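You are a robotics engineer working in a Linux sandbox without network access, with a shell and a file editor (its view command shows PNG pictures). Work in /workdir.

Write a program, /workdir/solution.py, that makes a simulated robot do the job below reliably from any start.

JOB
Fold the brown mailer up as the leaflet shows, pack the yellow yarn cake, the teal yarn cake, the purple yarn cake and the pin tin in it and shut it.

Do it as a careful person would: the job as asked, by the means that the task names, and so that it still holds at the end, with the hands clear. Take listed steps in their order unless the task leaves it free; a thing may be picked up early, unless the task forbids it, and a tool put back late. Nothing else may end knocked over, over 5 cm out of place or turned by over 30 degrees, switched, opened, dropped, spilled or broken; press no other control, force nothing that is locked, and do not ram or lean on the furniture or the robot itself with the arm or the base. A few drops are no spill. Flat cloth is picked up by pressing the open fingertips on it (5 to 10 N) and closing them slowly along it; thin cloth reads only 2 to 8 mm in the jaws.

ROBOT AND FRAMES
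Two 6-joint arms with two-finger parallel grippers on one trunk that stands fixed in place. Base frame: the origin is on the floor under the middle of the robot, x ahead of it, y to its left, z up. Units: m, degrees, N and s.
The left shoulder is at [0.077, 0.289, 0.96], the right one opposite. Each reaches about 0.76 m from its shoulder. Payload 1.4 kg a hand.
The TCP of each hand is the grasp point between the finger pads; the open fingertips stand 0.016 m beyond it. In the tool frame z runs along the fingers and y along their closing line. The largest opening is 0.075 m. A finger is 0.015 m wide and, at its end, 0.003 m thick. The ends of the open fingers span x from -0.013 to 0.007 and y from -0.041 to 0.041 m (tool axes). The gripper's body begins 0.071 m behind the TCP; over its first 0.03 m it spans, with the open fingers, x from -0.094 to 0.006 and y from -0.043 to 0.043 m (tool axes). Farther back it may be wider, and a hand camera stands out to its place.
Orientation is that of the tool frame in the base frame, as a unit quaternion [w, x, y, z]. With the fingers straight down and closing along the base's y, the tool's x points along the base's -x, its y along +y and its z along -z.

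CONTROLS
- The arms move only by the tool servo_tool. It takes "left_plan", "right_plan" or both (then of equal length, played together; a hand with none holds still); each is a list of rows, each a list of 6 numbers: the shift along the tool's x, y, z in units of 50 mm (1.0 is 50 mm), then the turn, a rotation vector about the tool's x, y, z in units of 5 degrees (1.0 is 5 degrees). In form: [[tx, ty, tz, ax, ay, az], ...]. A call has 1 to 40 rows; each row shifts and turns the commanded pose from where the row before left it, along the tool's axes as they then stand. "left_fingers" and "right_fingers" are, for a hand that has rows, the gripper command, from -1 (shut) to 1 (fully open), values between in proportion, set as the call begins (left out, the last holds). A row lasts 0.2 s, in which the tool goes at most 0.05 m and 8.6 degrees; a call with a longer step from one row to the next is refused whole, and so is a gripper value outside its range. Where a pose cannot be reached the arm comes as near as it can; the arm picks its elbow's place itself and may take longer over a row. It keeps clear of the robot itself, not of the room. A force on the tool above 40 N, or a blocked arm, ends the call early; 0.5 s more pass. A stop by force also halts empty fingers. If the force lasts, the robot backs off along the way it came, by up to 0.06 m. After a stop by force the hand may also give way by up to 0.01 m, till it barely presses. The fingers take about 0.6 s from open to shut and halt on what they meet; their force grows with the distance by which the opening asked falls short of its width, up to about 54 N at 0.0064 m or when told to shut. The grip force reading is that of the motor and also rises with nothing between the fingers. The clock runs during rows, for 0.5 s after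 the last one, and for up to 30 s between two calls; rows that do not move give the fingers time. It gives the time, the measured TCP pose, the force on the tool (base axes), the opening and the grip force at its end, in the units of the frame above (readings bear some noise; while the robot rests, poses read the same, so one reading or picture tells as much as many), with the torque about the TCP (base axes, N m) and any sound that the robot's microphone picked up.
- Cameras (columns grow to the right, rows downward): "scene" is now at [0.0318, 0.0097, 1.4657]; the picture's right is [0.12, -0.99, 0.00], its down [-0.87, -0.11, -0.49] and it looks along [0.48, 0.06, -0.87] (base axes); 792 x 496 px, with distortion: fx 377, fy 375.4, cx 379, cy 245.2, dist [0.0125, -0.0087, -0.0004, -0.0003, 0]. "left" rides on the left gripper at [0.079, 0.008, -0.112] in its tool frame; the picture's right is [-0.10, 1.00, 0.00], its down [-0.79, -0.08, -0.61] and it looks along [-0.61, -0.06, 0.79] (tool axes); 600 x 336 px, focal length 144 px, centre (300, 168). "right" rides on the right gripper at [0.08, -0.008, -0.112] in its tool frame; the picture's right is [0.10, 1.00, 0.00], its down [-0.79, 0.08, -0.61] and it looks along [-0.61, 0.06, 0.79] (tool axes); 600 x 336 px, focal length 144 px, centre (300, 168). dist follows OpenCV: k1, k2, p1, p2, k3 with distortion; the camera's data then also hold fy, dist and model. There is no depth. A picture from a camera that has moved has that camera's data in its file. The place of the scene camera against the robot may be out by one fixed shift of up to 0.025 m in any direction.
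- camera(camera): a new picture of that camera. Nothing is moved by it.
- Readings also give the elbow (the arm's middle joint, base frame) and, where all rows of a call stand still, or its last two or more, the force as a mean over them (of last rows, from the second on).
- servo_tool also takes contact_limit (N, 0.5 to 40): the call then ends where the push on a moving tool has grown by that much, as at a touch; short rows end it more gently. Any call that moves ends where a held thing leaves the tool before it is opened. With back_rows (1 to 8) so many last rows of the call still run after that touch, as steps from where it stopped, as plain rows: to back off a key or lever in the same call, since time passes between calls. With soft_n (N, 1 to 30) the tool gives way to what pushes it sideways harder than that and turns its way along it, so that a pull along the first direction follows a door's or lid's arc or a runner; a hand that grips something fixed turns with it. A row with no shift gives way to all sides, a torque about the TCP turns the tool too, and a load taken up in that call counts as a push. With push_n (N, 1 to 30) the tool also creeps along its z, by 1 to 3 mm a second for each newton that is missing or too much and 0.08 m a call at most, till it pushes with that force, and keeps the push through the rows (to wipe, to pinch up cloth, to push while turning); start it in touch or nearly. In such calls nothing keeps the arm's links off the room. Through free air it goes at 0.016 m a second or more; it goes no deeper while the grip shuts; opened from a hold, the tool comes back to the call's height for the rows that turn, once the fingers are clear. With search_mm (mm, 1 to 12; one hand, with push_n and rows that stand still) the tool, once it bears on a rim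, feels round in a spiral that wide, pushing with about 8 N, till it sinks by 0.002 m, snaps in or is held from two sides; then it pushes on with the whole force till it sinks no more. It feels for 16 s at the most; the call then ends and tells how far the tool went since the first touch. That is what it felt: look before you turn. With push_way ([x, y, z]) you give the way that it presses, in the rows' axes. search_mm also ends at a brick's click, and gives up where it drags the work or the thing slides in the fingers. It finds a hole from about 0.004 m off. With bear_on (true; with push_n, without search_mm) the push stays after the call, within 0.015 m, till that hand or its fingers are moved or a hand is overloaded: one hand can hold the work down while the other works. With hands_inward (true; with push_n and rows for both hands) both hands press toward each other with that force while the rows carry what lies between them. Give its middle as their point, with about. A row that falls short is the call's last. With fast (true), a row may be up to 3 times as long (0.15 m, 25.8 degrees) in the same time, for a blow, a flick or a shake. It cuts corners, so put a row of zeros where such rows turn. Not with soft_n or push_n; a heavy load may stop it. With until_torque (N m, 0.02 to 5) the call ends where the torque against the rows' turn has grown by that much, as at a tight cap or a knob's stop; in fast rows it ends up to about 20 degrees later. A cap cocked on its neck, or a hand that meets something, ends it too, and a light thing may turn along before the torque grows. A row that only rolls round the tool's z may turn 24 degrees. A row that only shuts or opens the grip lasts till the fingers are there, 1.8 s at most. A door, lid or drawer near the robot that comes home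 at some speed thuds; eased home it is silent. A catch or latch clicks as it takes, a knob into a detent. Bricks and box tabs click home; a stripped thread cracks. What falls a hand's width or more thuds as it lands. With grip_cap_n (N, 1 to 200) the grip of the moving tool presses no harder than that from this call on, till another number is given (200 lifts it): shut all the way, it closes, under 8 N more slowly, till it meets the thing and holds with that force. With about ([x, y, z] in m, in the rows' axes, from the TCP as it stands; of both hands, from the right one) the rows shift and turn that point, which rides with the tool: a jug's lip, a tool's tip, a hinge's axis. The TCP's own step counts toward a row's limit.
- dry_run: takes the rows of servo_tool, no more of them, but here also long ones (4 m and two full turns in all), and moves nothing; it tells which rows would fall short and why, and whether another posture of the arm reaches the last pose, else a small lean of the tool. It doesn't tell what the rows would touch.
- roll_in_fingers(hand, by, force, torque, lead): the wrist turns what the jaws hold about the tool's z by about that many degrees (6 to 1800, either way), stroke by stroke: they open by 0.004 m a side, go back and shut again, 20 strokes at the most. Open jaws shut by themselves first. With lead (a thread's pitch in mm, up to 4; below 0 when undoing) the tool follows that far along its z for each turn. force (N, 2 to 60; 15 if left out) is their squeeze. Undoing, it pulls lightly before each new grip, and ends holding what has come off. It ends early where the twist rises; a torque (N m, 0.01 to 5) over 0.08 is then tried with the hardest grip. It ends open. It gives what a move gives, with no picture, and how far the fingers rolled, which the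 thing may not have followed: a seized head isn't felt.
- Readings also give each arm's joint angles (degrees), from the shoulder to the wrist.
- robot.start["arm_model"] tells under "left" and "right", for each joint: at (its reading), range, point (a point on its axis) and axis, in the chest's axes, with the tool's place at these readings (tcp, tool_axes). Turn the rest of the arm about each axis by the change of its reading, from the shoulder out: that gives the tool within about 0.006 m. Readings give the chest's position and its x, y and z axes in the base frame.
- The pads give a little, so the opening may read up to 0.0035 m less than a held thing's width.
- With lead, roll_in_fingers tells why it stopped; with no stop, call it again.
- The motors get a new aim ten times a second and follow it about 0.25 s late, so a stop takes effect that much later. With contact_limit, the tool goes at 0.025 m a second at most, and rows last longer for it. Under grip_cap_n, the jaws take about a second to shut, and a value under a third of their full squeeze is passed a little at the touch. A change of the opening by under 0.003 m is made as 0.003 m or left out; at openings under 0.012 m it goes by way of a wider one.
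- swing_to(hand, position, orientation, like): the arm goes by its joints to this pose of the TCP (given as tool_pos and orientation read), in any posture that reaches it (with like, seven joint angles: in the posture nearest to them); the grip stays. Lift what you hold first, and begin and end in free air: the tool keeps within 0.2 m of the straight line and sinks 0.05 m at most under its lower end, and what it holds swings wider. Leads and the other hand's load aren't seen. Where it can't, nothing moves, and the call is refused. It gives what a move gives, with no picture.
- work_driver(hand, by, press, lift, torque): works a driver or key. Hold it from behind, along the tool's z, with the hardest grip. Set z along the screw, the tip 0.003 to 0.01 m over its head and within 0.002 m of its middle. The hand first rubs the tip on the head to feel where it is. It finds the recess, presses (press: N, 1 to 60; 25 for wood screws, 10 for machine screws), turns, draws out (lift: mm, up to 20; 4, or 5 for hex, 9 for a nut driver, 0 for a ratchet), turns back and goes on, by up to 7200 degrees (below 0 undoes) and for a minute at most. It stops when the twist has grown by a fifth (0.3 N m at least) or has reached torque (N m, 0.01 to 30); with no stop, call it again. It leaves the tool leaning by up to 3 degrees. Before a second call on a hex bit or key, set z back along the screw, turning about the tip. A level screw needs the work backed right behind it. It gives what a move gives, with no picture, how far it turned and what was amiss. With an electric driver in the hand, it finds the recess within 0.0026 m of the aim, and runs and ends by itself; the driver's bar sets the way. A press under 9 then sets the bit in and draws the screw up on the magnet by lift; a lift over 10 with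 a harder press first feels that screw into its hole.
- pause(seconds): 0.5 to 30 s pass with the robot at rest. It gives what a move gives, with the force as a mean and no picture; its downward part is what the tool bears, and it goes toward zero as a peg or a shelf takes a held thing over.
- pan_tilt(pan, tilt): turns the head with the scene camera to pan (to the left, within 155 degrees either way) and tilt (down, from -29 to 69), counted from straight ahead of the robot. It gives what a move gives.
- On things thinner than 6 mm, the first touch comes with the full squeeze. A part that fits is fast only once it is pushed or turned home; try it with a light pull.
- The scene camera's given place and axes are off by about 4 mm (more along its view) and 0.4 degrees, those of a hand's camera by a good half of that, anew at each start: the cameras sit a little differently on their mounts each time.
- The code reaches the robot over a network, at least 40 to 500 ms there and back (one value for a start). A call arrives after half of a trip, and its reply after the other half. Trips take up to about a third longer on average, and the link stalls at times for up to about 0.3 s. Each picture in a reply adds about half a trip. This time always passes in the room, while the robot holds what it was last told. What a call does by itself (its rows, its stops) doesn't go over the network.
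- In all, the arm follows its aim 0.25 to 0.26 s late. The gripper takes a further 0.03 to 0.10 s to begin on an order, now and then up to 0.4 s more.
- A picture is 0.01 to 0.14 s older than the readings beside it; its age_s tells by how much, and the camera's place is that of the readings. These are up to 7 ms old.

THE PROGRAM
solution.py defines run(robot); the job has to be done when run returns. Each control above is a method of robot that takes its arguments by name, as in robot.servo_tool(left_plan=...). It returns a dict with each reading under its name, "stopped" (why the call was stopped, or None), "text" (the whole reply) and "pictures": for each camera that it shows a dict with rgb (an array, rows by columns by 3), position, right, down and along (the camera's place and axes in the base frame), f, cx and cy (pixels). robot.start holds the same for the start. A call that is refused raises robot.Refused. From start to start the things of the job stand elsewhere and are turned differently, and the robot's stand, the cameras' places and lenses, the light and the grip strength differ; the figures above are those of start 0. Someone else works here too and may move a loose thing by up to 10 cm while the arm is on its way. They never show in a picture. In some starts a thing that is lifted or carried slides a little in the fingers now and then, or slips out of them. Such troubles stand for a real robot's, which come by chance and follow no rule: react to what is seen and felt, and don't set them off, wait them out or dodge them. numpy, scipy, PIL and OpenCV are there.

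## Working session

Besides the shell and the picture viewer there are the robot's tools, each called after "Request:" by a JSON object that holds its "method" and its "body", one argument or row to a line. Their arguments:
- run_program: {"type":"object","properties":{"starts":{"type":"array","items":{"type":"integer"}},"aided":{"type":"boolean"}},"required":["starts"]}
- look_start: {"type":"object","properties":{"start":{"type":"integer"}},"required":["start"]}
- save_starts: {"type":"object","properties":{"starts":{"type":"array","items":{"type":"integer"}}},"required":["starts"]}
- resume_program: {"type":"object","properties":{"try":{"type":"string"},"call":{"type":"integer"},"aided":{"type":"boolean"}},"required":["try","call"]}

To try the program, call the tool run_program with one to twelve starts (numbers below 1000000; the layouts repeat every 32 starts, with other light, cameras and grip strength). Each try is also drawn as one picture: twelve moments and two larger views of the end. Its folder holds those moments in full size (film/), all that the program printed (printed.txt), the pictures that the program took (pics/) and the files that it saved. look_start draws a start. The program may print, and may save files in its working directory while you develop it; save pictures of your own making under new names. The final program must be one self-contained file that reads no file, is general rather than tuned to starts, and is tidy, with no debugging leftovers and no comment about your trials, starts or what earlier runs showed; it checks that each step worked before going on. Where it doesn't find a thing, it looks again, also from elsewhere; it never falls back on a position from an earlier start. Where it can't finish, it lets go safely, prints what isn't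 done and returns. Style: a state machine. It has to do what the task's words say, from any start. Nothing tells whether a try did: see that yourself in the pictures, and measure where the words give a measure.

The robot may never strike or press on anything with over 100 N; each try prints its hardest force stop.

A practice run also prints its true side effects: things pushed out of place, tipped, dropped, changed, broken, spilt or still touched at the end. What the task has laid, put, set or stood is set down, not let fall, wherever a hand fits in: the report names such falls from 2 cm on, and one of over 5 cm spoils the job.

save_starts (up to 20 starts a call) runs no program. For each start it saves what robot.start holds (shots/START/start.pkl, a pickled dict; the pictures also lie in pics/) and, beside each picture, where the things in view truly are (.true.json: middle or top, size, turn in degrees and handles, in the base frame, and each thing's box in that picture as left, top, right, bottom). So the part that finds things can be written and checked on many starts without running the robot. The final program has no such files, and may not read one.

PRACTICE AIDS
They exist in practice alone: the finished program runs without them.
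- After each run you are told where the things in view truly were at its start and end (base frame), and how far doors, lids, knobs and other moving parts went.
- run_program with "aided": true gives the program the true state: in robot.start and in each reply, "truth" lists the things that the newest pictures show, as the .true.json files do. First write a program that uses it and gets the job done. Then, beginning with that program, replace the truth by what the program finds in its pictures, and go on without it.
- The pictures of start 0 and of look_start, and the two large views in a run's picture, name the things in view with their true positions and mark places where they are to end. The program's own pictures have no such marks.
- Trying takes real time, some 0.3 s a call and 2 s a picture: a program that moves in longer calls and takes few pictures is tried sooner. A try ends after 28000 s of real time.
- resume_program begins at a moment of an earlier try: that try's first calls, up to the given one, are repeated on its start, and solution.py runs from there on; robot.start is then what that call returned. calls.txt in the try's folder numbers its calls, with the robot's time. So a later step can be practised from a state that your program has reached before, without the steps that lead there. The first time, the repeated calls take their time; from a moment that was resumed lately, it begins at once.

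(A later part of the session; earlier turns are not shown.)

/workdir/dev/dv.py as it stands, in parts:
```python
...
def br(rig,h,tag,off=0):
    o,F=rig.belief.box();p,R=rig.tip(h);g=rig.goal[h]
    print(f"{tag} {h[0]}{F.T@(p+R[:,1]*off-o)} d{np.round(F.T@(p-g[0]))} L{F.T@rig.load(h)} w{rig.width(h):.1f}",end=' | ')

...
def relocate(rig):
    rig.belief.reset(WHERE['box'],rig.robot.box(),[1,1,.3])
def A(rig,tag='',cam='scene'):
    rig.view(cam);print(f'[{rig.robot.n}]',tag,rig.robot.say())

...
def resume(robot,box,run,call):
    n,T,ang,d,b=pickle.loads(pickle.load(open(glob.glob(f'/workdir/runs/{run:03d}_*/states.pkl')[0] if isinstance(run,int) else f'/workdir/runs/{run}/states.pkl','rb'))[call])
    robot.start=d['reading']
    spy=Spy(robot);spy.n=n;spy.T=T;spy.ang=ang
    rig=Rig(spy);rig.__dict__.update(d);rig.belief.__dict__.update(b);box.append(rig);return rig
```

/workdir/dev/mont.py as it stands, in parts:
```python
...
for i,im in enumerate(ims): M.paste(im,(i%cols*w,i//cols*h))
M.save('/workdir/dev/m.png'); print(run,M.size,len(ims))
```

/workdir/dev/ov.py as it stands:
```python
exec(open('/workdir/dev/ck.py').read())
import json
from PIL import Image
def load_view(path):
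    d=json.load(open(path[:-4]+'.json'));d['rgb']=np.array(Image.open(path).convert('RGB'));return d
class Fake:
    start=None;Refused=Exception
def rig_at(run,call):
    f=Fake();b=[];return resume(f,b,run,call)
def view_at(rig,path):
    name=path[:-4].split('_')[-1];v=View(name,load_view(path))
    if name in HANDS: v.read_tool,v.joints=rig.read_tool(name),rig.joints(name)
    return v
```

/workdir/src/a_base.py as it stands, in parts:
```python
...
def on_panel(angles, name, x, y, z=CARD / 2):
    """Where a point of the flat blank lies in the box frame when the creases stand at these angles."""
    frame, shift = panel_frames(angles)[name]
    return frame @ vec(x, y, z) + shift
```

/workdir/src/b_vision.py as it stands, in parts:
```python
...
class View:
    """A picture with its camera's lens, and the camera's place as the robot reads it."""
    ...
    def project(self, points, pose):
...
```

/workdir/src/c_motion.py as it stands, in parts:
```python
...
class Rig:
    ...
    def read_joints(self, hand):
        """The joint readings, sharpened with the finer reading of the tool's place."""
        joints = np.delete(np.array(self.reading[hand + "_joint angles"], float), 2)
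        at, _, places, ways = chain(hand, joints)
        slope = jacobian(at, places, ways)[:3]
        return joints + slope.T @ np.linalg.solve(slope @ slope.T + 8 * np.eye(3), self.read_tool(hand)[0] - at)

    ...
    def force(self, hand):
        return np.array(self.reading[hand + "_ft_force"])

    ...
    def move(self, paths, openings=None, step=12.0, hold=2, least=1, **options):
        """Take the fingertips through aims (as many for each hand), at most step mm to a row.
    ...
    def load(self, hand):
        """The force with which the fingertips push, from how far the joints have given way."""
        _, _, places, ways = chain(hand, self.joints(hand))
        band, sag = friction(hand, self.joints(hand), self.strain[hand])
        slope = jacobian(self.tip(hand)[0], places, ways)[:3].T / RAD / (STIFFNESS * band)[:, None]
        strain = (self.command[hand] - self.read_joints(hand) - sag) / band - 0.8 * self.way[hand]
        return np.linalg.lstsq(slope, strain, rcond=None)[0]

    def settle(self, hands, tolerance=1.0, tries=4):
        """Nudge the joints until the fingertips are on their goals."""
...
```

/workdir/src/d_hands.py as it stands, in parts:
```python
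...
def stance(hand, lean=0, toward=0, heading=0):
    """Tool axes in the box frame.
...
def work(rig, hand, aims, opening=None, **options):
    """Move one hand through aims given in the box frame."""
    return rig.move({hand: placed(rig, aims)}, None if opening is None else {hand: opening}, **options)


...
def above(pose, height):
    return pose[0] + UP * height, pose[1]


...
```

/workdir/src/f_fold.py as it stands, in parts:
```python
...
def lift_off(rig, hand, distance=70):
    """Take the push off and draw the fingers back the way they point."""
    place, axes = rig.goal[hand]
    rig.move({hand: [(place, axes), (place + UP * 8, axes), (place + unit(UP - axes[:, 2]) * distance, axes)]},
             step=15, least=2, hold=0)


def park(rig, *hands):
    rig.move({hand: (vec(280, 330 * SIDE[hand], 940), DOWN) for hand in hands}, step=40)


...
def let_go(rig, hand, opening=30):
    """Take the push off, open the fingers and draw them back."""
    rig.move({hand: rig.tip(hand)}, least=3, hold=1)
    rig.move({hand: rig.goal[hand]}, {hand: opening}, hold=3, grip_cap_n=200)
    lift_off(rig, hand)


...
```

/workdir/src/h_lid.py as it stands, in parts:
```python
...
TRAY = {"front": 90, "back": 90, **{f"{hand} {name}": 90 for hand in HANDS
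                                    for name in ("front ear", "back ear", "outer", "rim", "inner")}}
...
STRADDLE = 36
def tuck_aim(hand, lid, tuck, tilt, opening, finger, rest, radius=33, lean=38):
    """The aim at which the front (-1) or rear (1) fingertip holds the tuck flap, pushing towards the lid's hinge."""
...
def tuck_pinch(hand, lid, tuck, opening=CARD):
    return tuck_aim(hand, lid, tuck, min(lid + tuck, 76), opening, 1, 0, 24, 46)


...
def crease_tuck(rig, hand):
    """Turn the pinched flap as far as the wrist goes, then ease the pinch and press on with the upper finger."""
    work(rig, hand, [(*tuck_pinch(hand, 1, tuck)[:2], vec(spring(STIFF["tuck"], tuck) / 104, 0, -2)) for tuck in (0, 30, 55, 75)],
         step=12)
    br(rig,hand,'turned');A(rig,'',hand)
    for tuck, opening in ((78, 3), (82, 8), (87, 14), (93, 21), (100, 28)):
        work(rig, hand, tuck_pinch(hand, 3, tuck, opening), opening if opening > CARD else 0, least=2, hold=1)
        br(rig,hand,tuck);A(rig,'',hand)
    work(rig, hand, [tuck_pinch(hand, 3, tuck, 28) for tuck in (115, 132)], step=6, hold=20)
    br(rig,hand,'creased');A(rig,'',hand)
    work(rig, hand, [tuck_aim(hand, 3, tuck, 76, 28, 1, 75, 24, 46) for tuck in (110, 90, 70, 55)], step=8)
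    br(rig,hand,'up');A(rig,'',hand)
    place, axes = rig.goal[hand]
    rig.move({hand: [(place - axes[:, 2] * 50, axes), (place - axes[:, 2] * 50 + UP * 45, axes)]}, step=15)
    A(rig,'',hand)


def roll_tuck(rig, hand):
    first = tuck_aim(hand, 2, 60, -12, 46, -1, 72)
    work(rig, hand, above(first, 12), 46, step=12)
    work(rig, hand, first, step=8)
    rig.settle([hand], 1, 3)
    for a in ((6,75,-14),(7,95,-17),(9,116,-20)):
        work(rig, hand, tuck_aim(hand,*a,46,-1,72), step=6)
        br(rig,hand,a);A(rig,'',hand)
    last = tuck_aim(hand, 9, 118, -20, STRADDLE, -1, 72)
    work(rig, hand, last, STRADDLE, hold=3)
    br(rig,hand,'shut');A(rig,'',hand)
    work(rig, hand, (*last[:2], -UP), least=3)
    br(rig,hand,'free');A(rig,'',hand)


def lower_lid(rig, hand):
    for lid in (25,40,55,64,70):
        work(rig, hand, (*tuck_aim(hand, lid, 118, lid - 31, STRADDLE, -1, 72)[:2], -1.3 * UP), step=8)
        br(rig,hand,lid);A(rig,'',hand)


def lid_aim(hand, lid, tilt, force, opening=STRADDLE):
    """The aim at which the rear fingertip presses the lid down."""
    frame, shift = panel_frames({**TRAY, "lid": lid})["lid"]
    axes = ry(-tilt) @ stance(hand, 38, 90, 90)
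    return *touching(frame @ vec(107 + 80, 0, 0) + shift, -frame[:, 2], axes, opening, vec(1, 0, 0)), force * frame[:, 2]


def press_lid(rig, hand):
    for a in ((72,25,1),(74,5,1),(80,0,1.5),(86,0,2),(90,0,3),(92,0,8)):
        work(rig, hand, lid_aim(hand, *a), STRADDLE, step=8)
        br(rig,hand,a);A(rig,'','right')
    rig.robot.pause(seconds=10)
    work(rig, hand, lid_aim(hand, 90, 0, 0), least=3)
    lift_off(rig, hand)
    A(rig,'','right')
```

Request:
{"method": "resume_program", "body": {
  "try": "084_start12",
  "call": 514,
  "aided": true
}}

```text
start 12: the program ran to its end; ended at 1219 s after 53 calls; force stops 0; side effects: yarn box lid is still touched; yarn box flap is still touched; picture: runs/086_start12/film.png
truly, at the start (base frame, m): brown mailer middle [0.384, -0.015, 0.721], turned -78.0 degrees; yellow yarn cake middle [0.503, -0.303, 0.734], turned 29.0 degrees; brown mailer inside top [0.388, -0.015, 0.723], turned -78.0 degrees; teal yarn cake middle [0.309, -0.266, 0.734], turned -35.0 degrees; purple yarn cake middle [0.41, 0.251, 0.734], turned -152.0 degrees; pin tin middle [0.492, 0.182, 0.73], turned 15.0 degrees; brown mailer right front ear middle [0.33, -0.147, 0.721], turned to -0.0 degrees (shut 90.0, open 0.0); brown mailer right wall top middle [0.415, -0.167, 0.721], turned to 0.0 degrees (shut 90.0, open 0.0); brown mailer right inner wall middle [0.421, -0.196, 0.721], turned to 0.0 degrees (shut 90.0, open 0.0); brown mailer right outer wall middle [0.409, -0.138, 0.721], turned to -0.0 degrees (shut 90.0, open 0.0); brown mailer right back ear middle [0.485, -0.116, 0.721], turned to 0.0 degrees (shut 90.0, open 0.0); brown mailer front wall middle [0.305, -0.031, 0.721], turned to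 0.0 degrees (shut 90.0, open 0.0); brown mailer back wall middle [0.463, 0.001, 0.721], turned to -0.0 degrees (shut 90.0, open 0.0); brown mailer right lid wing middle [0.562, -0.087, 0.721], turned to 0.0 degrees (shut 90.0, open 0.0); brown mailer lid middle [0.54, 0.016, 0.721], turned to -0.0 degrees (shut 90.0, open 0.0); brown mailer left front ear middle [0.283, 0.085, 0.721], turned to -0.0 degrees (shut 90.0, open 0.0)
truly, at the end (base frame, m): brown mailer middle [0.388, -0.018, 0.721], turned -84.0 degrees; teal yarn cake middle [0.395, -0.077, 0.737], turned -7.0 degrees; purple yarn cake middle [0.379, 0.003, 0.737], turned -166.0 degrees; brown mailer tuck flap middle [0.353, -0.022, 0.797], turned to 131.8 degrees (shut 90.0, open 0.0); brown mailer lid middle [0.393, -0.018, 0.797], turned to 63.4 degrees (shut 90.0, open 0.0); brown mailer front wall middle [0.334, -0.024, 0.748], turned to 89.7 degrees (shut 90.0, open 0.0); brown mailer left lid wing middle [0.375, 0.067, 0.78], turned to 94.4 degrees (shut 90.0, open 0.0); brown mailer left wall top middle [0.378, 0.077, 0.775], turned to 77.6 degrees (shut 90.0, open 0.0); brown mailer left inner wall middle [0.378, 0.073, 0.75], turned to 101.4 degrees (shut 90.0, open 0.0); brown mailer right lid wing middle [0.393, -0.106, 0.78], turned to 88.0 degrees (shut 90.0, open 0.0); brown mailer left outer wall middle [0.378, 0.08, 0.748], turned to 89.6 degrees (shut 90.0, open 0.0); brown mailer right wall top middle [0.397, -0.113, 0.775], turned to 79.8 degrees (shut 90.0, open 0.0); brown mailer right inner wall middle [0.397, -0.109, 0.75], turned to 99.3 degrees (shut 90.0, open 0.0); brown mailer right outer wall middle [0.398, -0.116, 0.748], turned to 89.6 degrees (shut 90.0, open 0.0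)
truly, parts that move: brown mailer right front ear turns from 90 (shut) to 0 (open) degrees: -0 at the start, -0 to 89.7 on the way, 89.5 at the end; brown mailer right wall top turns from 90 (shut) to 0 (open) degrees: 0 at the start, 0 to 81.2 on the way, 79.8 at the end; brown mailer right inner wall turns from 90 (shut) to 0 (open) degrees: 0 at the start, 0 to 99.3 on the way, 99.3 at the end; brown mailer right outer wall turns from 90 (shut) to 0 (open) degrees: -0 at the start, -0 to 90.3 on the way, 89.6 at the end; brown mailer right back ear turns from 90 (shut) to 0 (open) degrees: 0 at the start, 0 to 89.5 on the way, 89.5 at the end; brown mailer front wall turns from 90 (shut) to 0 (open) degrees: 0 at the start, 0 to 89.7 on the way, 89.7 at the end; brown mailer back wall turns from 90 (shut) to 0 (open) degrees: -0 at the start, -0 to 91.5 on the way, 91.4 at the end; brown mailer right lid wing turns from 90 (shut) to 0 (open) degrees: 0 at the start, 0 to 88.1 on the way, 88 at the end
turned l[ 24.6   5.1 164.5] d[ 0. -0. -1.] L[ 0.6  0.1 -2.4] w2.1 | [522]  box[398. -16.   5.] front:90 back:89 tuck:76 Lw:94 Ro:90 Rr:81 Ri:99 Rfe:90 Rw:88
78 l[ 21.1   5.2 162.8] d[ 1. -0. -1.] L[-0.   0.6 -4.8] w2.1 | [524]  box[398. -16.   5.] lid:2 tuck:75
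82 l[ 19.4   6.2 158.8] d[ 0.  1. -1.] L[ 1.  -0.1 -4.7] w8.4 | [526]  box[398. -16.   5.] 
87 l[ 18.    6.2 155.5] d[-0.  1.  1.] L[ 3.1 -1.7 -5.9] w15.0 | [528]  box[398. -16.   5.] lid:4
93 l[ 21.1   5.9 152.5] d[4. 0. 4.] L[ 1.1 -0.8 -5.7] w21.3 | [530]  box[398. -16.   5.] lid:2 tuck:77 Rbe:90
100 l[ 19.    5.6 144.1] d[2. 0. 2.] L[ 0.8 -0.2 -5.8] w29.0 | [532]  box[398. -16.   5.] tuck:89
creased l[ 8.5 34.8 56.1] d[-14.  29. -74.] L[-3.9  2.7  2.6] w28.3 | [534]  box[398. -16.   5.] Lo:90 Lr:78 Li:101
up l[ 21.    3.5 159.2] d[-0. -2. -1.] L[-0.1  0.2  0.3] w28.3 | [536]  box[398. -15.   5.] lid:-1 tuck:60
[538]  box[398. -15.   5.] 
(6, 75, -14) l[ 33.    5.1 161. ] d[-1.  0. -2.] L[-0.1 -0.2 -0.3] w46.5 | [545]  box[398. -15.   5.] lid:3 tuck:82
(7, 95, -17) l[ 33.1   4.8 147.3] d[ 1. -0. -3.] L[ 0.2  0.6 -1.1] w46.5 | [547]  box[398. -15.   5.] tuck:98
(9, 116, -20) l[ 37.9   5.  131.4] d[ 5.  0. -4.] L[ 0.6  0.6 -2.7] w46.5 | [549]  box[398. -15.   5.] tuck:120
shut l[ 36.1   4.4 131.8] d[ 7. -1. -5.] L[ 0.3  0.1 -3.9] w34.7 | [551]  box[398. -15.   5.] back:91 tuck:127
free l[ 34.4   4.1 132.5] d[ 6. -1. -4.] L[-1.1  0.3 -0.7] w34.7 | [553]  box[397. -15.   5.] lid:4
25 l[  7.5   6.1 128. ] d[0. 1. 2.] L[ 0.3 -1.  -2.5] w34.3 | [559]  box[384. -15.   5.] lid:13 Rr:80
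40 l[ -7.7   5.5 116.8] d[2. 1. 5.] L[ 1.  -2.  -4.3] w34.3 | [561]  box[384. -15.   5.] lid:25 tuck:129
55 l[-22.5   4.2  96.6] d[-0. -1.  4.] L[ 1.9 -2.  -4.3] w34.3 | [563]  box[384. -15.   5.] lid:43 tuck:132
64 l[-27.    1.9  82.7] d[ 0. -3.  2.] L[ 0.9 -0.5 -2.9] w34.7 | [565]  box[387. -18.   6.] lid:55
70 l[-30.3   1.6  72.9] d[-1. -3.  1.] L[ 2.6 -1.8 -4.8] w34.7 | [567]  box[388. -18.   6.] lid:63
END call 567
```

```bash
cd /workdir; python3 - <<'E'
s=open('src/h_lid.py').read()
a=s.index('    for tuck, opening in ((78, 3)');b=s.index('    place, axes = rig.goal[hand]')
s=s[:a]+'''    for tuck, opening in ((78, 3), (82, 8), (87, 14), (93, 21), (100, 28)):
        work(rig, hand, tuck_pinch(hand, 3, tuck, opening), opening if opening > CARD else 0, least=2, hold=1)
    work(rig, hand, tuck_pinch(hand, 3, 110, 28), step=6, hold=30)
    br(rig,hand,'creased');A(rig,'',hand)
    work(rig, hand, [tuck_aim(hand, 3, tuck, 76, 28, 1, 62, 24, 46) for tuck in (90, 70, 55)], step=8)
    br(rig,hand,'up');A(rig,'',hand)
'''+s[b:]
a=s.index('def roll_tuck')
s=s[:a]+'''def roll_tuck(rig, hand):
    first = tuck_aim(hand, 0, 50, -10, 46, -1, 62)
    work(rig, hand, above(first, 12), 46, step=12)
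    work(rig, hand, first, step=8)
    rig.settle([hand], 1, 3)
    for a in ((6,65,-12),(7,80,-14),(7,97,-17),(8,114,-20)):
        work(rig, hand, tuck_aim(hand,*a,46,-1,62), step=6)
        br(rig,hand,a);A(rig,'',hand)
    last = tuck_aim(hand, 9, 116, -20, STRADDLE, -1, 62)
    work(rig, hand, last, STRADDLE, hold=3)
    br(rig,hand,'shut');A(rig,'',hand)
    work(rig, hand, (*last[:2], -UP), least=3)
    br(rig,hand,'free');A(rig,'',hand)


def lower_lid(rig, hand):
    for lid in (25,40,55,65,74):
        work(rig, hand, (*tuck_aim(hand, lid, 118, lid - 31, STRADDLE, -1, 62)[:2], -1.5 * UP), step=8)
        br(rig,hand,lid);A(rig,'',hand)


def lid_aim(hand, lid, tilt, force):
    """The aim at which the rear fingertip presses the lid down."""
    corner = on_panel({**TRAY, "lid": lid}, "lid", 107 + 74, SIDE[hand] * 10, 0)
    axes = ry(-tilt) @ stance(hand, 38, 90, 90)
    return corner + 6.5 * axes[:, 0] * np.sign(axes[2, 0]) - ry(-tilt)[:, 0] * STRADDLE / 2, axes, -force * UP


def press_lid(rig, hand):
    for a in ((75,30,1.5),(78,15,1.5),(84,0,2),(90,0,3),(91,0,8)):
        work(rig, hand, lid_aim(hand, *a), STRADDLE + 5, step=8)
        br(rig,hand,a);A(rig,'',hand)
    rig.robot.pause(seconds=8)
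    work(rig, hand, lid_aim(hand, 90, 0, 0), least=3)
    lift_off(rig, hand)
'''
open('src/h_lid.py','w').write(s)
E
cat > solution.py <<'E'
exec(open('/workdir/dev/dv.py').read())
@dev
def run(robot,box):
    rig=resume(robot,box,84,514);relocate(rig)
    h='left'
    g=tuck_pinch(h,0,0)[:2]
    rig.move({h:rig.tip(h)},least=3);work(rig,h,g,20,least=3);rig.settle([h],1,3);work(rig,h,g,0,hold=5)
    crease_tuck(rig,'left')
    roll_tuck(rig,'left')
    let_go(rig,'right');A(rig,'','right');park(rig,'right')
    lower_lid(rig,'left')
    press_lid(rig,'left');park(rig,'left');A(rig)
E
```

```text
(no output)
```

Request:
{"method": "resume_program", "body": {
  "try": "084_start12",
  "call": 514,
  "aided": true
}}

```text
start 12: the program ran to its end; ended at 1253 s after 68 calls; force stops 0; side effects: none; picture: runs/087_start12/film.png
truly, at the start (base frame, m): brown mailer middle [0.384, -0.015, 0.721], turned -78.0 degrees; yellow yarn cake middle [0.503, -0.303, 0.734], turned 29.0 degrees; brown mailer inside top [0.388, -0.015, 0.723], turned -78.0 degrees; teal yarn cake middle [0.309, -0.266, 0.734], turned -35.0 degrees; purple yarn cake middle [0.41, 0.251, 0.734], turned -152.0 degrees; pin tin middle [0.492, 0.182, 0.73], turned 15.0 degrees; brown mailer right front ear middle [0.33, -0.147, 0.721], turned to -0.0 degrees (shut 90.0, open 0.0); brown mailer right wall top middle [0.415, -0.167, 0.721], turned to 0.0 degrees (shut 90.0, open 0.0); brown mailer right inner wall middle [0.421, -0.196, 0.721], turned to 0.0 degrees (shut 90.0, open 0.0); brown mailer right outer wall middle [0.409, -0.138, 0.721], turned to -0.0 degrees (shut 90.0, open 0.0); brown mailer right back ear middle [0.485, -0.116, 0.721], turned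 to 0.0 degrees (shut 90.0, open 0.0); brown mailer front wall middle [0.305, -0.031, 0.721], turned to 0.0 degrees (shut 90.0, open 0.0); brown mailer back wall middle [0.463, 0.001, 0.721], turned to -0.0 degrees (shut 90.0, open 0.0); brown mailer right lid wing middle [0.562, -0.087, 0.721], turned to 0.0 degrees (shut 90.0, open 0.0); brown mailer lid middle [0.54, 0.016, 0.721], turned to -0.0 degrees (shut 90.0, open 0.0); brown mailer left front ear middle [0.283, 0.085, 0.721], turned to -0.0 degrees (shut 90.0, open 0.0)
truly, at the end (base frame, m): brown mailer right wall top middle [0.402, -0.108, 0.775], turned to 79.8 degrees (shut 90.0, open 0.0); brown mailer left wall top middle [0.385, 0.081, 0.775], turned to 77.6 degrees (shut 90.0, open 0.0); brown mailer right outer wall middle [0.403, -0.111, 0.748], turned to 89.6 degrees (shut 90.0, open 0.0); brown mailer right inner wall middle [0.402, -0.104, 0.75], turned to 99.3 degrees (shut 90.0, open 0.0); brown mailer left outer wall middle [0.384, 0.085, 0.748], turned to 89.6 degrees (shut 90.0, open 0.0); brown mailer left inner wall middle [0.385, 0.078, 0.75], turned to 101.4 degrees (shut 90.0, open 0.0); brown mailer left lid wing middle [0.386, 0.072, 0.753], turned to 94.4 degrees (shut 90.0, open 0.0); brown mailer front wall middle [0.339, -0.018, 0.748], turned to 89.0 degrees (shut 90.0, open 0.0); brown mailer lid middle [0.394, -0.013, 0.772], turned to 91.0 degrees (shut 90.0, open 0.0); brown mailer back wall middle [0.447, -0.008, 0.748], turned to 91.4 degrees (shut 90.0, open 0.0); leaflet middle [0.704, 0.352, 0.853], turned -81.0 degrees
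truly, parts that move: brown mailer right front ear turns from 90 (shut) to 0 (open) degrees: -0 at the start, -0 to 89.7 on the way, 89.5 at the end; brown mailer right wall top turns from 90 (shut) to 0 (open) degrees: 0 at the start, 0 to 81.2 on the way, 79.8 at the end; brown mailer right inner wall turns from 90 (shut) to 0 (open) degrees: 0 at the start, 0 to 99.3 on the way, 99.3 at the end; brown mailer right outer wall turns from 90 (shut) to 0 (open) degrees: -0 at the start, -0 to 90.3 on the way, 89.6 at the end; brown mailer right back ear turns from 90 (shut) to 0 (open) degrees: 0 at the start, 0 to 0 on the way, 0 at the end; brown mailer front wall turns from 90 (shut) to 0 (open) degrees: 0 at the start, 0 to 90 on the way, 89 at the end; brown mailer back wall turns from 90 (shut) to 0 (open) degrees: -0 at the start, -0 to 91.5 on the way, 91.4 at the end; brown mailer right lid wing turns from 90 (shut) to 0 (open) degrees: 0 at the start, 0 to 88.8 on the way, 88.8 at the end
 -2.] L[-0.3  0.   1.1] w46.5 | [539]  box[397. -16.   5.] back:90 lid:5 tuck:70 Li:101
(7, 80, -14) l[ 32.4   6.6 155. ] d[ 1.  2. -5.] L[ 0.   0.2 -0.2] w46.5 | [541]  box[397. -16.   5.] tuck:85
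(7, 97, -17) l[ 35.4   6.1 146.3] d[ 3.  1. -2.] L[ 0.5 -0.  -2.4] w46.5 | [543]  box[397. -16.   5.] tuck:99
(8, 114, -20) l[ 37.8   6.4 132.9] d[ 4.  2. -5.] L[ 0.9  0.6 -2.9] w46.5 | [545]  box[397. -16.   5.] tuck:118
shut l[ 32.1   6.  132. ] d[ 4.  1. -6.] L[ 1.  -0.1 -4.4] w36.0 | [547]  box[397. -16.   5.] lid:7 tuck:122
free l[ 31.    5.6 133.1] d[ 3.  1. -4.] L[-0.8 -0.  -1.2] w36.0 | [549]  box[397. -16.   5.] tuck:122
   ![551] stopped in row 3 (left hand): the held thing left the tool; the commanded pose is now the measured one ['stopped in row 3 (left hand): the held thing left the tool; the commanded pose is now the measured one']
[554]  box[396. -17.   5.] lid:6 Rr:80
25 l[ 10.9   5.3 119.8] d[ 4.  0. -6.] L[-0.5 -0.4 -4.6] w36.0 | [557]  box[395. -17.   5.] back:92 lid:21 tuck:127 Lo:90
40 l[ -6.5   4.8 103.9] d[ 3. -0. -7.] L[-0.5  1.  -1. ] w36.0 | [559]  box[395. -17.   5.] lid:37 tuck:128
55 l[-18.4   5.3  84.7] d[ 4.  0. -8.] L[-8.2  8.6 11.3] w36.0 | [561]  box[395. -17.   5.] lid:54
65 l[-26.1   5.2  63.4] d[  2.   0. -16.] L[-10.5   9.2  10.5] w36.0 | [563]  box[397. -18.   5.] lid:73 tuck:125
   ![564] stopped in row 4 (left hand): the held thing left the tool; the commanded pose is now the measured one ['stopped in row 4 (left hand): the held thing left the tool; the commanded pose is now the measured one']
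74 l[-27.2   1.8  64.3] d[ 3. -3. -2.] L[-2.8  2.4 -1.5] w36.0 | [566]  box[402. -20.   6.] tuck:119
(75, 30, 1.5) l[-29.8   2.6  73.1] d[ 5. -2.  3.] L[-0.6 -0.2 -1.6] w41.3 | [568]  box[400. -19.   6.] lid:67 tuck:107
   ![569] stopped in row 5 (left hand): the held thing left the tool; the commanded pose is now the measured one ['stopped in row 5 (left hand): the held thing left the tool; the commanded pose is now the measured one']
(78, 15, 1.5) l[-29.6   1.7  75.2] d[ 7. -3.  5.] L[-0.9  0.3 -2.1] w40.9 | [571]  box[400. -19.   6.] lid:68 tuck:103
(84, 0, 2) l[-28.2   0.   72.9] d[ 9. -5.  5.] L[-1.1  0.5 -2. ] w40.9 | [573]  box[400. -19.   6.] lid:74 tuck:101
(90, 0, 3) l[-35.3   4.   60. ] d[ 3. -1. -0.] L[-0.4 -0.1 -3.5] w40.9 | [575]  box[396. -15.   6.] lid:86 tuck:93
(91, 0, 8) l[-38.4   7.2  53.9] d[-0.  2. -5.] L[-0.5  0.6 -6.8] w40.9 | [577]  box[394. -13.   5.] lid:91 tuck:88
[582]  box[394. -13.   5.] 
END call 582
```

```bash
cd /workdir; cat > /tmp/a.py <<'E'
exec(open('/workdir/dev/ov.py').read())
S=pickle.load(open('/workdir/runs/087_start12/states.pkl','rb'))
for n in sorted(S):
  if 547<=n<=568:
    rig=rig_at(87,n);print(n,[ (h,np.round(rig.command[h]-rig.read_joints(h),1),np.round(rig.force(h))) for h in HANDS],rig.reading['text'].split('\n')[0][:60],[l for l in rig.reading['text'].split('\n') if not l.startswith(('left','right','time','chest','head','truth'))])
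E
python3 /tmp/a.py | sed 's/array//g' | cut -c1-330
```

```text
547 [('left', ([ 0.4, -1.1,  1.1,  0.2,  2.1, -1. ]), ([ 6., -2.,  4.])), ('right', ([ 0.5,  2.4,  1.5,  8. , -2.2,  1. ]), ([ 1., -0.,  9.]))] time: 1193.7 []
548 [('left', ([ 0.7, -2. , -1.2,  1.7, -0.5,  0.6]), ([0., 1., 1.])), ('right', ([ 0.5,  2.4,  1.5,  8. , -2.2,  1. ]), ([ 0., -1., 10.]))] time: 1196.0 []
549 [('left', ([ 0.7, -2. , -1.2,  1.7, -0.5,  0.6]), ([0., 1., 1.])), ('right', ([ 0.5,  2.4,  1.5,  8. , -2.2,  1. ]), ([ 0., -1., 10.]))] time: 1196.0 []
550 [('left', ([ 0.7, -2. , -1.1,  1.6, -0.6,  0.5]), ([ 1.,  2., -1.])), ('right', ([ 0.3, -0.9, -0.9, -1.4,  0.5,  0.4]), ([-1., -1., -4.]))] time: 1198.3 []
552 [('left', ([ 0.6, -2.1, -1.1,  1.6, -0.6,  0.4]), ([ 0., -0.,  1.])), ('right', ([ 0.3,  1. , -0.7, -1.1, -0.2,  0.9]), ([-1., -1.,  3.]))] time: 1200.7 []
553 [('left', ([ 0.6, -2.1, -1.1,  1.6, -0.6,  0.4]), ([ 1., -0.,  1.])), ('right', ([ 0.4, -1. ,  0.8,  2.5,  0.9,  0.9]), ([ 3.,  0., -1.]))] time: 1203.3 []
554 [('left', ([ 0.6, -2.1, -1.1,  1.6, -0.6,  0.4]), ([ 1., -0.,  1.])), ('right', ([ 0.4, -1. ,  0.8,  2.5,  0.9,  0.9]), ([ 3.,  0., -1.]))] time: 1203.3 []
555 [('left', ([ 0.6, -2.1, -1.1,  1.6, -0.6,  0.4]), ([-1., -0.,  0.])), ('right', ([-0.6,  0.6, -1.2,  0.9,  0.5, -1.2]), ([-3.,  1., -3.]))] time: 1207.0 []
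556 [('left', ([ 1.1, -2. ,  0.5,  1.6,  2.1,  0.5]), ([ 2., -0.,  5.])), ('right', ([-0.6,  0.7, -1.2,  0.9,  0.5, -1.2]), ([-3.,  1., -2.]))] time: 1209.2 []
557 [('left', ([ 1.1, -2. ,  0.5,  1.6,  2.1,  0.5]), ([ 2., -0.,  5.])), ('right', ([-0.6,  0.7, -1.2,  0.9,  0.5, -1.2]), ([-3.,  1., -2.]))] time: 1209.2 []
558 [('left', ([ 1.1, -2.5,  1.2,  1.4,  1.8,  1.1]), ([ 2., -0.,  6.])), ('right', ([-0.6,  0.6, -1.1,  0.9,  0.5, -1.2]), ([-4.,  1., -2.]))] time: 1211.9 []
559 [('left', ([ 1.1, -2.5,  1.2,  1.4,  1.8,  1.1]), ([ 2., -0.,  6.])), ('right', ([-0.6,  0.6, -1.1,  0.9,  0.5, -1.2]), ([-4.,  1., -2.]))] time: 1211.9 []
560 [('left', ([ 1.1, -2.4,  0.6,  3.1,  1.3,  0.1]), ([ 1., -1.,  2.])), ('right', ([-0.6,  0.6, -1.1,  0.9,  0.5, -1.2]), ([-2.,  0., -2.]))] time: 1214.6 []
561 [('left', ([ 1.1, -2.4,  0.6,  3.1,  1.3,  0.1]), ([ 1., -1.,  2.])), ('right', ([-0.6,  0.6, -1.1,  0.9,  0.5, -1.2]), ([-2.,  0., -2.]))] time: 1214.6 []
562 [('left', ([ 0.8, -1.9,  1. ,  3.8,  1.1,  0.2]), ([-1., -0.,  7.])), ('right', ([-0.6,  0.6, -1. ,  0.9,  0.5, -1.1]), ([-2.,  1., -1.]))] time: 1217.1 []
563 [('left', ([ 0.8, -1.9,  1. ,  3.8,  1.1,  0.2]), ([-1., -0.,  7.])), ('right', ([-0.6,  0.6, -1. ,  0.9,  0.5, -1.1]), ([-2.,  1., -1.]))] time: 1217.1 []
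565 [('left', ([ 0.5, -0.5,  0.8,  4.7,  0.2, -0.1]), ([ 3., -2., -1.])), ('right', ([-0.6,  0.6, -0.9,  1. ,  0.6, -1.2]), ([ 1., -1.,  1.]))] time: 1220.8 []
566 [('left', ([ 0.5, -0.5,  0.8,  4.7,  0.2, -0.1]), ([ 3., -2., -1.])), ('right', ([-0.6,  0.6, -0.9,  1. ,  0.6, -1.2]), ([ 1., -1.,  1.]))] time: 1220.8 []
567 [('left', ([-0.3, -1. , -0.3,  2.4, -1.6,  1. ]), ([ 1.,  0., -2.])), ('right', ([-0.6,  0.6, -0.9,  1. ,  0.6, -1.2]), ([0., 0., 1.]))] time: 1223.5 []
568 [('left', ([-0.3, -1. , -0.3,  2.4, -1.6,  1. ]), ([ 1.,  0., -2.])), ('right', ([-0.6,  0.6, -0.9,  1. ,  0.6, -1.2]), ([0., 0., 1.]))] time: 1223.5 []
```

```bash
cd /workdir; cat > /tmp/a.py <<'E'
exec(open('/workdir/dev/ov.py').read())
for f in sorted(glob.glob('/workdir/runs/*/printed.txt')):
    t=open(f).read();d=os.path.dirname(f)
    if not os.path.exists(d+'/states.pkl'): continue
    S=pickle.load(open(d+'/states.pkl','rb'))
    for m in re.finditer(r'!\[(\d+)\] (stopped.{0,70})',t):
        n=int(m[1]);a=[k for k in S if k<n];b=[k for k in S if k>=n]
        if not a or not b: continue
        A_,B_=(pickle.loads(S[k])[3] for k in(max(a),min(b)))
        for h in HANDS:
            if f'({h} hand)' not in m[2] and np.linalg.norm(A_['push'][h][:3])>4:
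                print(d[-11:],n,m[2][8:70],h,A_['push'][h][:3],A_['reading'][h+'_ft_force'],B_['reading'][h+'_ft_force'])
E
python3 /tmp/a.py | cut -c1-230
```

```text
057_start12 324 in row 9 (right hand): the held thing left the tool; the comma left [  0.   0. -18.] [0.7, -3.1, 15.4] [-1.1, 1.9, 5.1]
059_start12 338 in row 2 (right hand): the held thing left the tool; the comma left [ 0.  0. -9.] [0.5, 1.1, 11.0] [-0.3, 0.3, 4.4]
068_start12 371 in row 1 (right hand): the held thing left the tool; the comma left [ 0.  0. -7.] [-1.4, 0.5, 11.8] [-0.4, 1.5, 1.4]
068_start12 375 in row 5 (right hand): the held thing left the tool; the comma left [ 0.  0. -7.] [0.8, 0.2, 0.8] [1.2, -0.7, 0.9]
070_start12 376 in row 2 (right hand): the held thing left the tool; the comma left [ 0.  0. -7.] [-0.6, -0.3, 8.4] [-0.7, 1.1, 1.5]
070_start12 378 in row 3 (right hand): the held thing left the tool; the comma left [ 0.  0. -7.] [-0.7, 1.1, 1.5] [0.9, 1.4, -0.4]
070_start12 388 in row 1 (right hand): the force on the tool passed its limit  left [ 0.  0. -7.] [-0.1, -0.1, 2.6] [-0.2, -0.7, -0.2]
074_start12 413 in row 3 (left hand): the held thing left the tool; the comman right [ 0.  0. -8.] [-0.7, 1.2, 9.7] [-0.1, -0.2, 2.4]
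```

```bash
cd /workdir; cat dev/rect.py dev/t3.py | cut -c1-200; ls shots | tr '\n' ' '; ls shots/0 shots/0/pics; python3 - <<'E'
import json
d=json.load(open('/workdir/shots/0/pics/000_scene.true.json'))
t=d['things'] if isinstance(d,dict) else d
for x in t[:1]+[x for x in t if 'mailer' not in x['name']]: print(x)
E
```

```text
import sys; sys.path.insert(0,'/workdir/dev')
from lib import *
# rough PnP from hand-picked hinge crossings in the scene picture
def rect(pic,R,t,z=3,S=3.0):
    X,Y=np.meshgrid(np.arange(280,-130,-1/S),np.arange(230,-230,-1/S),indexing='ij')
    P=np.stack([X,Y,0*X+z],-1)/1000
    uv=project(pic,P,R,t).astype(np.float32)
    im=cv2.remap(pic['rgb'],uv[...,0],uv[...,1],cv2.INTER_CUBIC)
    return im
pic=loadpic('runs/003_start0/pics/004_scene')
B=rz(-3.2);c=V(.44,-.056,.72)
R=B.T@np.array([pic['right'],pic['down'],pic['along']]).T;t=B.T@(pic['position']-c)
im=rect(pic,R,t);S=3
for x in range(-120,280,20):
    cv2.line(im,(0,(280-x)*S),(im.shape[1],(280-x)*S),(0,0,255) if x%100==0 else (120,120,255),1); cv2.putText(im,str(x),(2,(280-x)*S),0,.45,(255,0,0))
for y in range(-220,230,20):
    cv2.line(im,((230-y)*S,0),((230-y)*S,im.shape[0]),(0,0,255) if y%100==0 else (120,120,255),1); cv2.putText(im,str(y),((230-y)*S,12),0,.45,(255,0,0))
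cv2.imwrite('dev/m.png',im[:,:,::-1])
import sys,time,glob; sys.path.insert(0,'/workdir/dev')
from model import *
np.set_printoptions(precision=2,suppress=True,linewidth=220)
allr=pickle.load(open('dev/calfit.pkl','rb'))
for f in sorted({d['f'] for d in allr}):
  for h in('left','right'):
    D=[d for d in allr if d['f']==f and d['h']==h]
    A=[];y=[];E=[]
    for d in D:
        q=jq(d['r'],h);qc,e=ik(h,*d['cmd'],q);Ji=np.linalg.inv(jac(h,q)).T
        A.append(np.c_[Ji*np.radians(qc-q),Ji]);y.append(np.r_[d['r'][h+'_ft_force'],d['r'][h+'_wrist_torque']]);E.append(qc-q)
    A=np.array(A);y=np.array(y);E=np.array(E)
    k=np.linalg.lstsq(A[:,:3].reshape(-1,12),y[:,:3].ravel(),rcond=None)[0]
    print(f,h,k,'res',(A@k-y).std(0),y.std(0))
    print('     ',np.percentile(E,10,axis=0),np.percentile(E,90,axis=0))
    # position/rotation errors of the camera
    T=[]
    for d in D:
        R1,t1=d['B']@d['Rc'],d['B']@d['tc']+d['c'];dR=R1@d['R0'].T;tcp=np.array(d['r'][h+'_tool_pos'])
        T.append(np.r_[(t1+dR@(tcp-d['t0'])-tcp)*1000,rv(dR),d['rms'],d['n']])
    T=np.array(T);print('      tcp err',np.median(T,0),T.std(0))
0 1 10 11 12 13 14 15 16 17 18 19 2 20 21 22 23 24 25 26 27 28 29 3 30 31 4 5 6 7 8 9 shots/0:
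pics
start.pkl

shots/0/pics:
000_left.json
000_left.png
000_left.true.json
000_right.json
000_right.png
000_right.true.json
000_scene.json
000_scene.png
000_scene.true.json
{'name': 'brown mailer', 'centre': [0.44, -0.056, 0.721], 'size': [0.196, 0.108, 0.003], 'yaw': -93.0, 'tilt': 0, 'foot_top_z': [0.72, 0.723], 'box': [384, 231, 478, 290]}
{'name': 'yellow yarn cake', 'centre': [0.592, -0.327, 0.734], 'size': [0.042, 0.042, 0.028], 'yaw': -111.0, 'tilt': 0, 'foot_top_z': [0.72, 0.748]}
{'name': 'teal yarn cake', 'centre': [0.4, -0.329, 0.734], 'size': [0.042, 0.042, 0.028], 'yaw': 134.0, 'tilt': 0, 'foot_top_z': [0.72, 0.748], 'box': [552, 280, 574, 299]}
{'name': 'purple yarn cake', 'centre': [0.432, 0.37, 0.734], 'size': [0.042, 0.042, 0.028], 'yaw': -30.0, 'tilt': 0, 'foot_top_z': [0.72, 0.748], 'box': [229, 228, 252, 249]}
{'name': 'pin tin', 'centre': [0.512, 0.217, 0.73], 'size': [0.042, 0.042, 0.02], 'yaw': 164.0, 'tilt': 0, 'foot_top_z': [0.72, 0.74]}
```

```bash
cd /workdir; cat > /tmp/a.py <<'E'
exec(open('/workdir/dev/ov.py').read())
def topdown(v,pose,S=0.25,z=720,X=(900,100),Y=(750,-650)):
    xs,ys=np.meshgrid(np.arange(X[0],X[1],-1/S),np.arange(Y[0],Y[1],-1/S),indexing='ij')
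    uv=v.project(np.stack([xs,ys,0*xs+z],-1),pose).astype(np.float32)
    return cv2.remap(v.rgb,uv[...,0],uv[...,1],cv2.INTER_AREA).astype(np.uint8)
ims=[]
for n in range(32):
    v=View('scene',load_view(f'/workdir/shots/{n}/pics/000_scene.png'))
    im=topdown(v,v.read_pose);S=.25
    px=lambda p:(int((750-p[1])*S),int((900-p[0])*S))
    cv2.polylines(im,[np.array([px(p+vec(398,-22)) for p in [(-106,144),(-54,212),(54,212),(200,131),(258,82),(258,-82),(200,-131),(54,-212),(-54,-212),(-106,-144)]])],True,(0,0,255))
    cv2.putText(im,str(n),(3,14),0,.5,(255,0,0),2)
    d=json.load(open(f'/workdir/shots/{n}/pics/000_scene.true.json'));t=d['things'] if isinstance(d,dict) else d
    for x in t:
        if 'mailer' not in x['name']: cv2.circle(im,px(np.array(x['centre'])*1000),6,(255,0,0))
    print(n,[(x['name'][:6],x['centre'],x['size'],x['yaw']) for x in t if 'mailer' not in x['name'] and 'yarn' not in x['name'] and 'tin' not in x['name']],{tuple(x['size']) for x in t if x['name'] in('brown mailer','pin tin')},t[0]['foot_top_z'][0])
    ims.append(im)
ims+=[0*im]*3
Image.fromarray(np.vstack([np.hstack(ims[i:i+5]) for i in range(0,35,5)])).save('/workdir/dev/m.png')
E
python3 /tmp/a.py | cut -c1-170 | awk 'NR<=32' | sed 's/{(0.042, 0.042, 0.02), (0.196, 0.108, 0.003)}//; s/{(0.196, 0.108, 0.003), (0.042, 0.042, 0.02)}//'
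```

```text
0 []  0.72
1 []  0.72
2 []  0.72
3 []  0.72
4 []  0.72
5 []  0.72
6 []  0.72
7 []  0.72
8 []  0.72
9 []  0.72
10 []  0.72
11 []  0.72
12 []  0.72
13 []  0.72
14 []  0.72
15 []  0.72
16 []  0.72
17 []  0.72
18 []  0.72
19 []  0.72
20 []  0.72
21 []  0.72
22 []  0.72
23 []  0.72
24 []  0.72
25 []  0.72
26 []  0.72
27 []  0.72
28 []  0.72
29 []  0.72
30 []  0.72Traceback (most recent call last):
  File "/tmp/a.py", line 16, in <module>
    print(n,[(x['name'][:6],x['centre'],x['size'],x['yaw']) for x in t if 'mailer' not in x['name'] and 'yarn' not in x['name'] and 'tin' not in x['name']],{tuple(x['size']) for x in t if x['name'] in('brown mailer','pin tin')},t[0]['foot_top_z'][0])
                                        ~^^^^^^^^
KeyError: 'size'
```

View /workdir/dev/m.png

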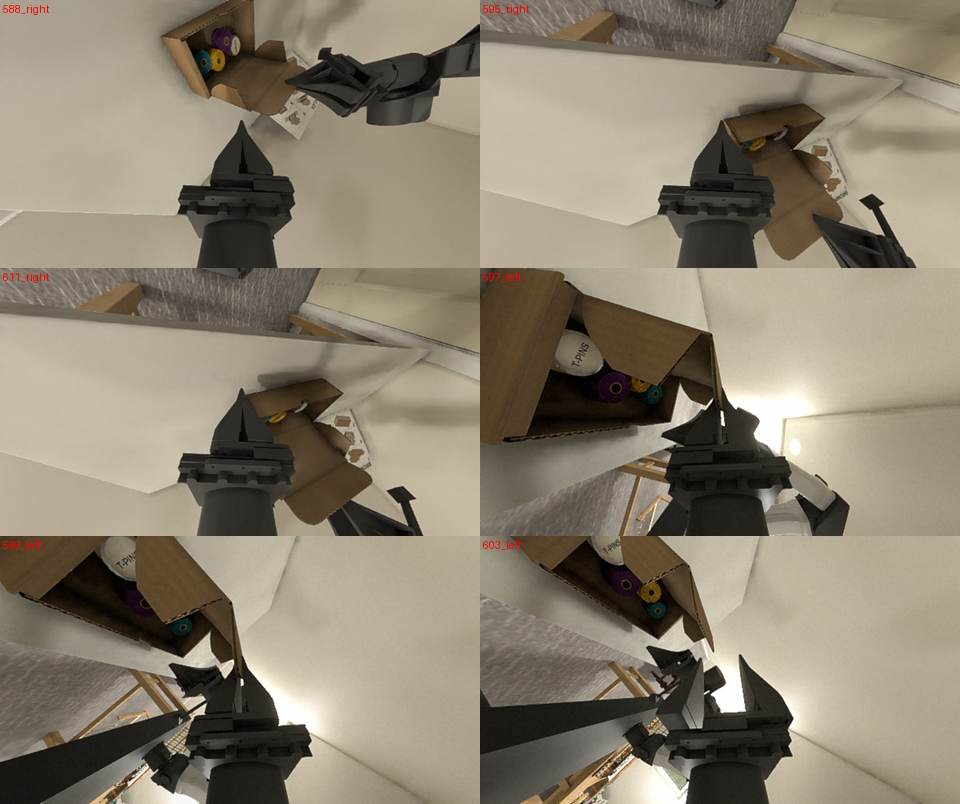

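```bash
cd /workdir; sed -i '/^    print(n,/d' /tmp/a.py; python3 /tmp/a.py; cat >> dev/ov.py <<'E'
def topdown(v,pose,S=0.25,z=720,X=(900,100),Y=(750,-650)):
    xs,ys=np.meshgrid(np.arange(X[0],X[1],-1/S),np.arange(Y[0],Y[1],-1/S),indexing='ij')
    uv=v.project(np.stack([xs,ys,0*xs+z],-1),pose).astype(np.float32)
    return cv2.remap(v.rgb,uv[...,0],uv[...,1],cv2.INTER_LINEAR).astype(np.uint8)
E
```

```text
(no output)
```

View /workdir/dev/m.png

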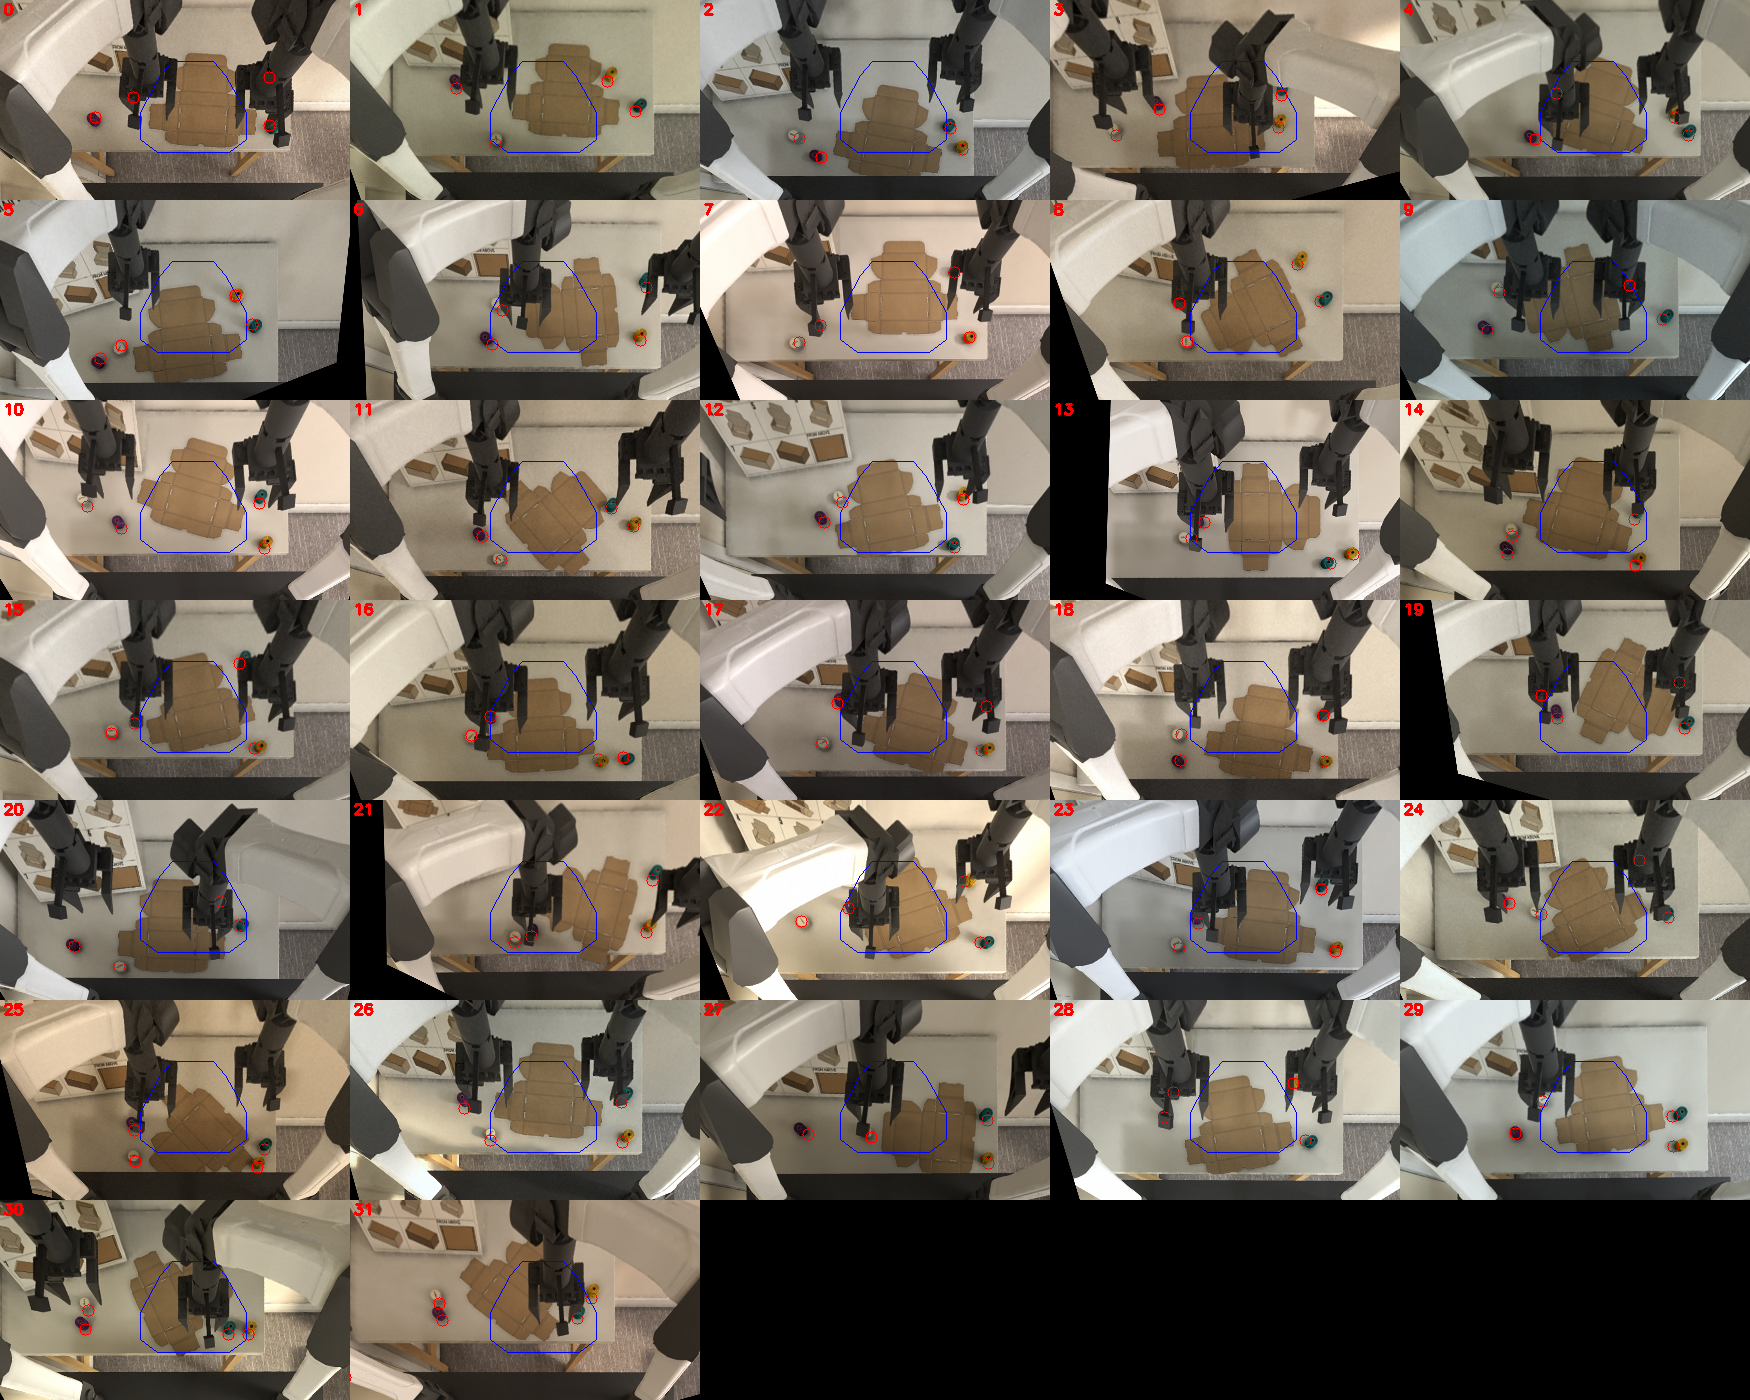

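```bash
cd /workdir; cat > /tmp/a.py <<'E'
exec(open('/workdir/dev/ov.py').read())
rig=rig_at(87,582);print(rig.robot.T['leaflet']);print(rig.robot.T.keys())
for n in range(32):
    out=None
    for c in('scene','left','right'):
        d=json.load(open(f'/workdir/shots/{n}/pics/000_{c}.true.json'));t=d['things'] if isinstance(d,dict) else d
        for x in t:
            if not any(k in x['name'] for k in('mailer','yarn','tin')): out=(x['name'],x['centre'],x.get('yaw'),x.get('size'))
    if out: print(n,out)
E
python3 /tmp/a.py | cut -c1-300; grep -h -o "leaflet middle[^;]*" -r runs/*/printed.txt | head -3; ls runs/087_start12/pics | grep -c left.png;  python3 - <<'E'
from PIL import Image
a=Image.open('/workdir/shots/12/pics/000_scene.png').crop((130,0,400,250)).resize((675,625),Image.LANCZOS)
import glob
fs=sorted(glob.glob('/workdir/runs/008_start12/pics/*left.png'))
M=Image.new('RGB',(1275,672));M.paste(a,(0,0))
for i,f in enumerate([fs[0],fs[3]]): M.paste(Image.open(f),(675,336*i))
M.save('/workdir/dev/m.png')
E
```

```text
{'name': 'leaflet', 'centre': [0.704, 0.352, 0.853], 'size': [0.42, 0.193, 0.265], 'yaw': -81.0, 'tilt': 0, 'foot_top_z': [0.72, 0.985]}
dict_keys(['brown mailer', 'yellow yarn cake', 'inside', 'teal yarn cake', 'purple yarn cake', 'pin tin', 'right front ear', 'right wall top', 'right inner wall', 'right outer wall', 'right back ear', 'front wall', 'back wall', 'right lid wing', 'lid', 'left front ear', 'left inner wall', 'left wall
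31 ('door lever', [0.189, 0.772, 1.021], None, None)
20
```

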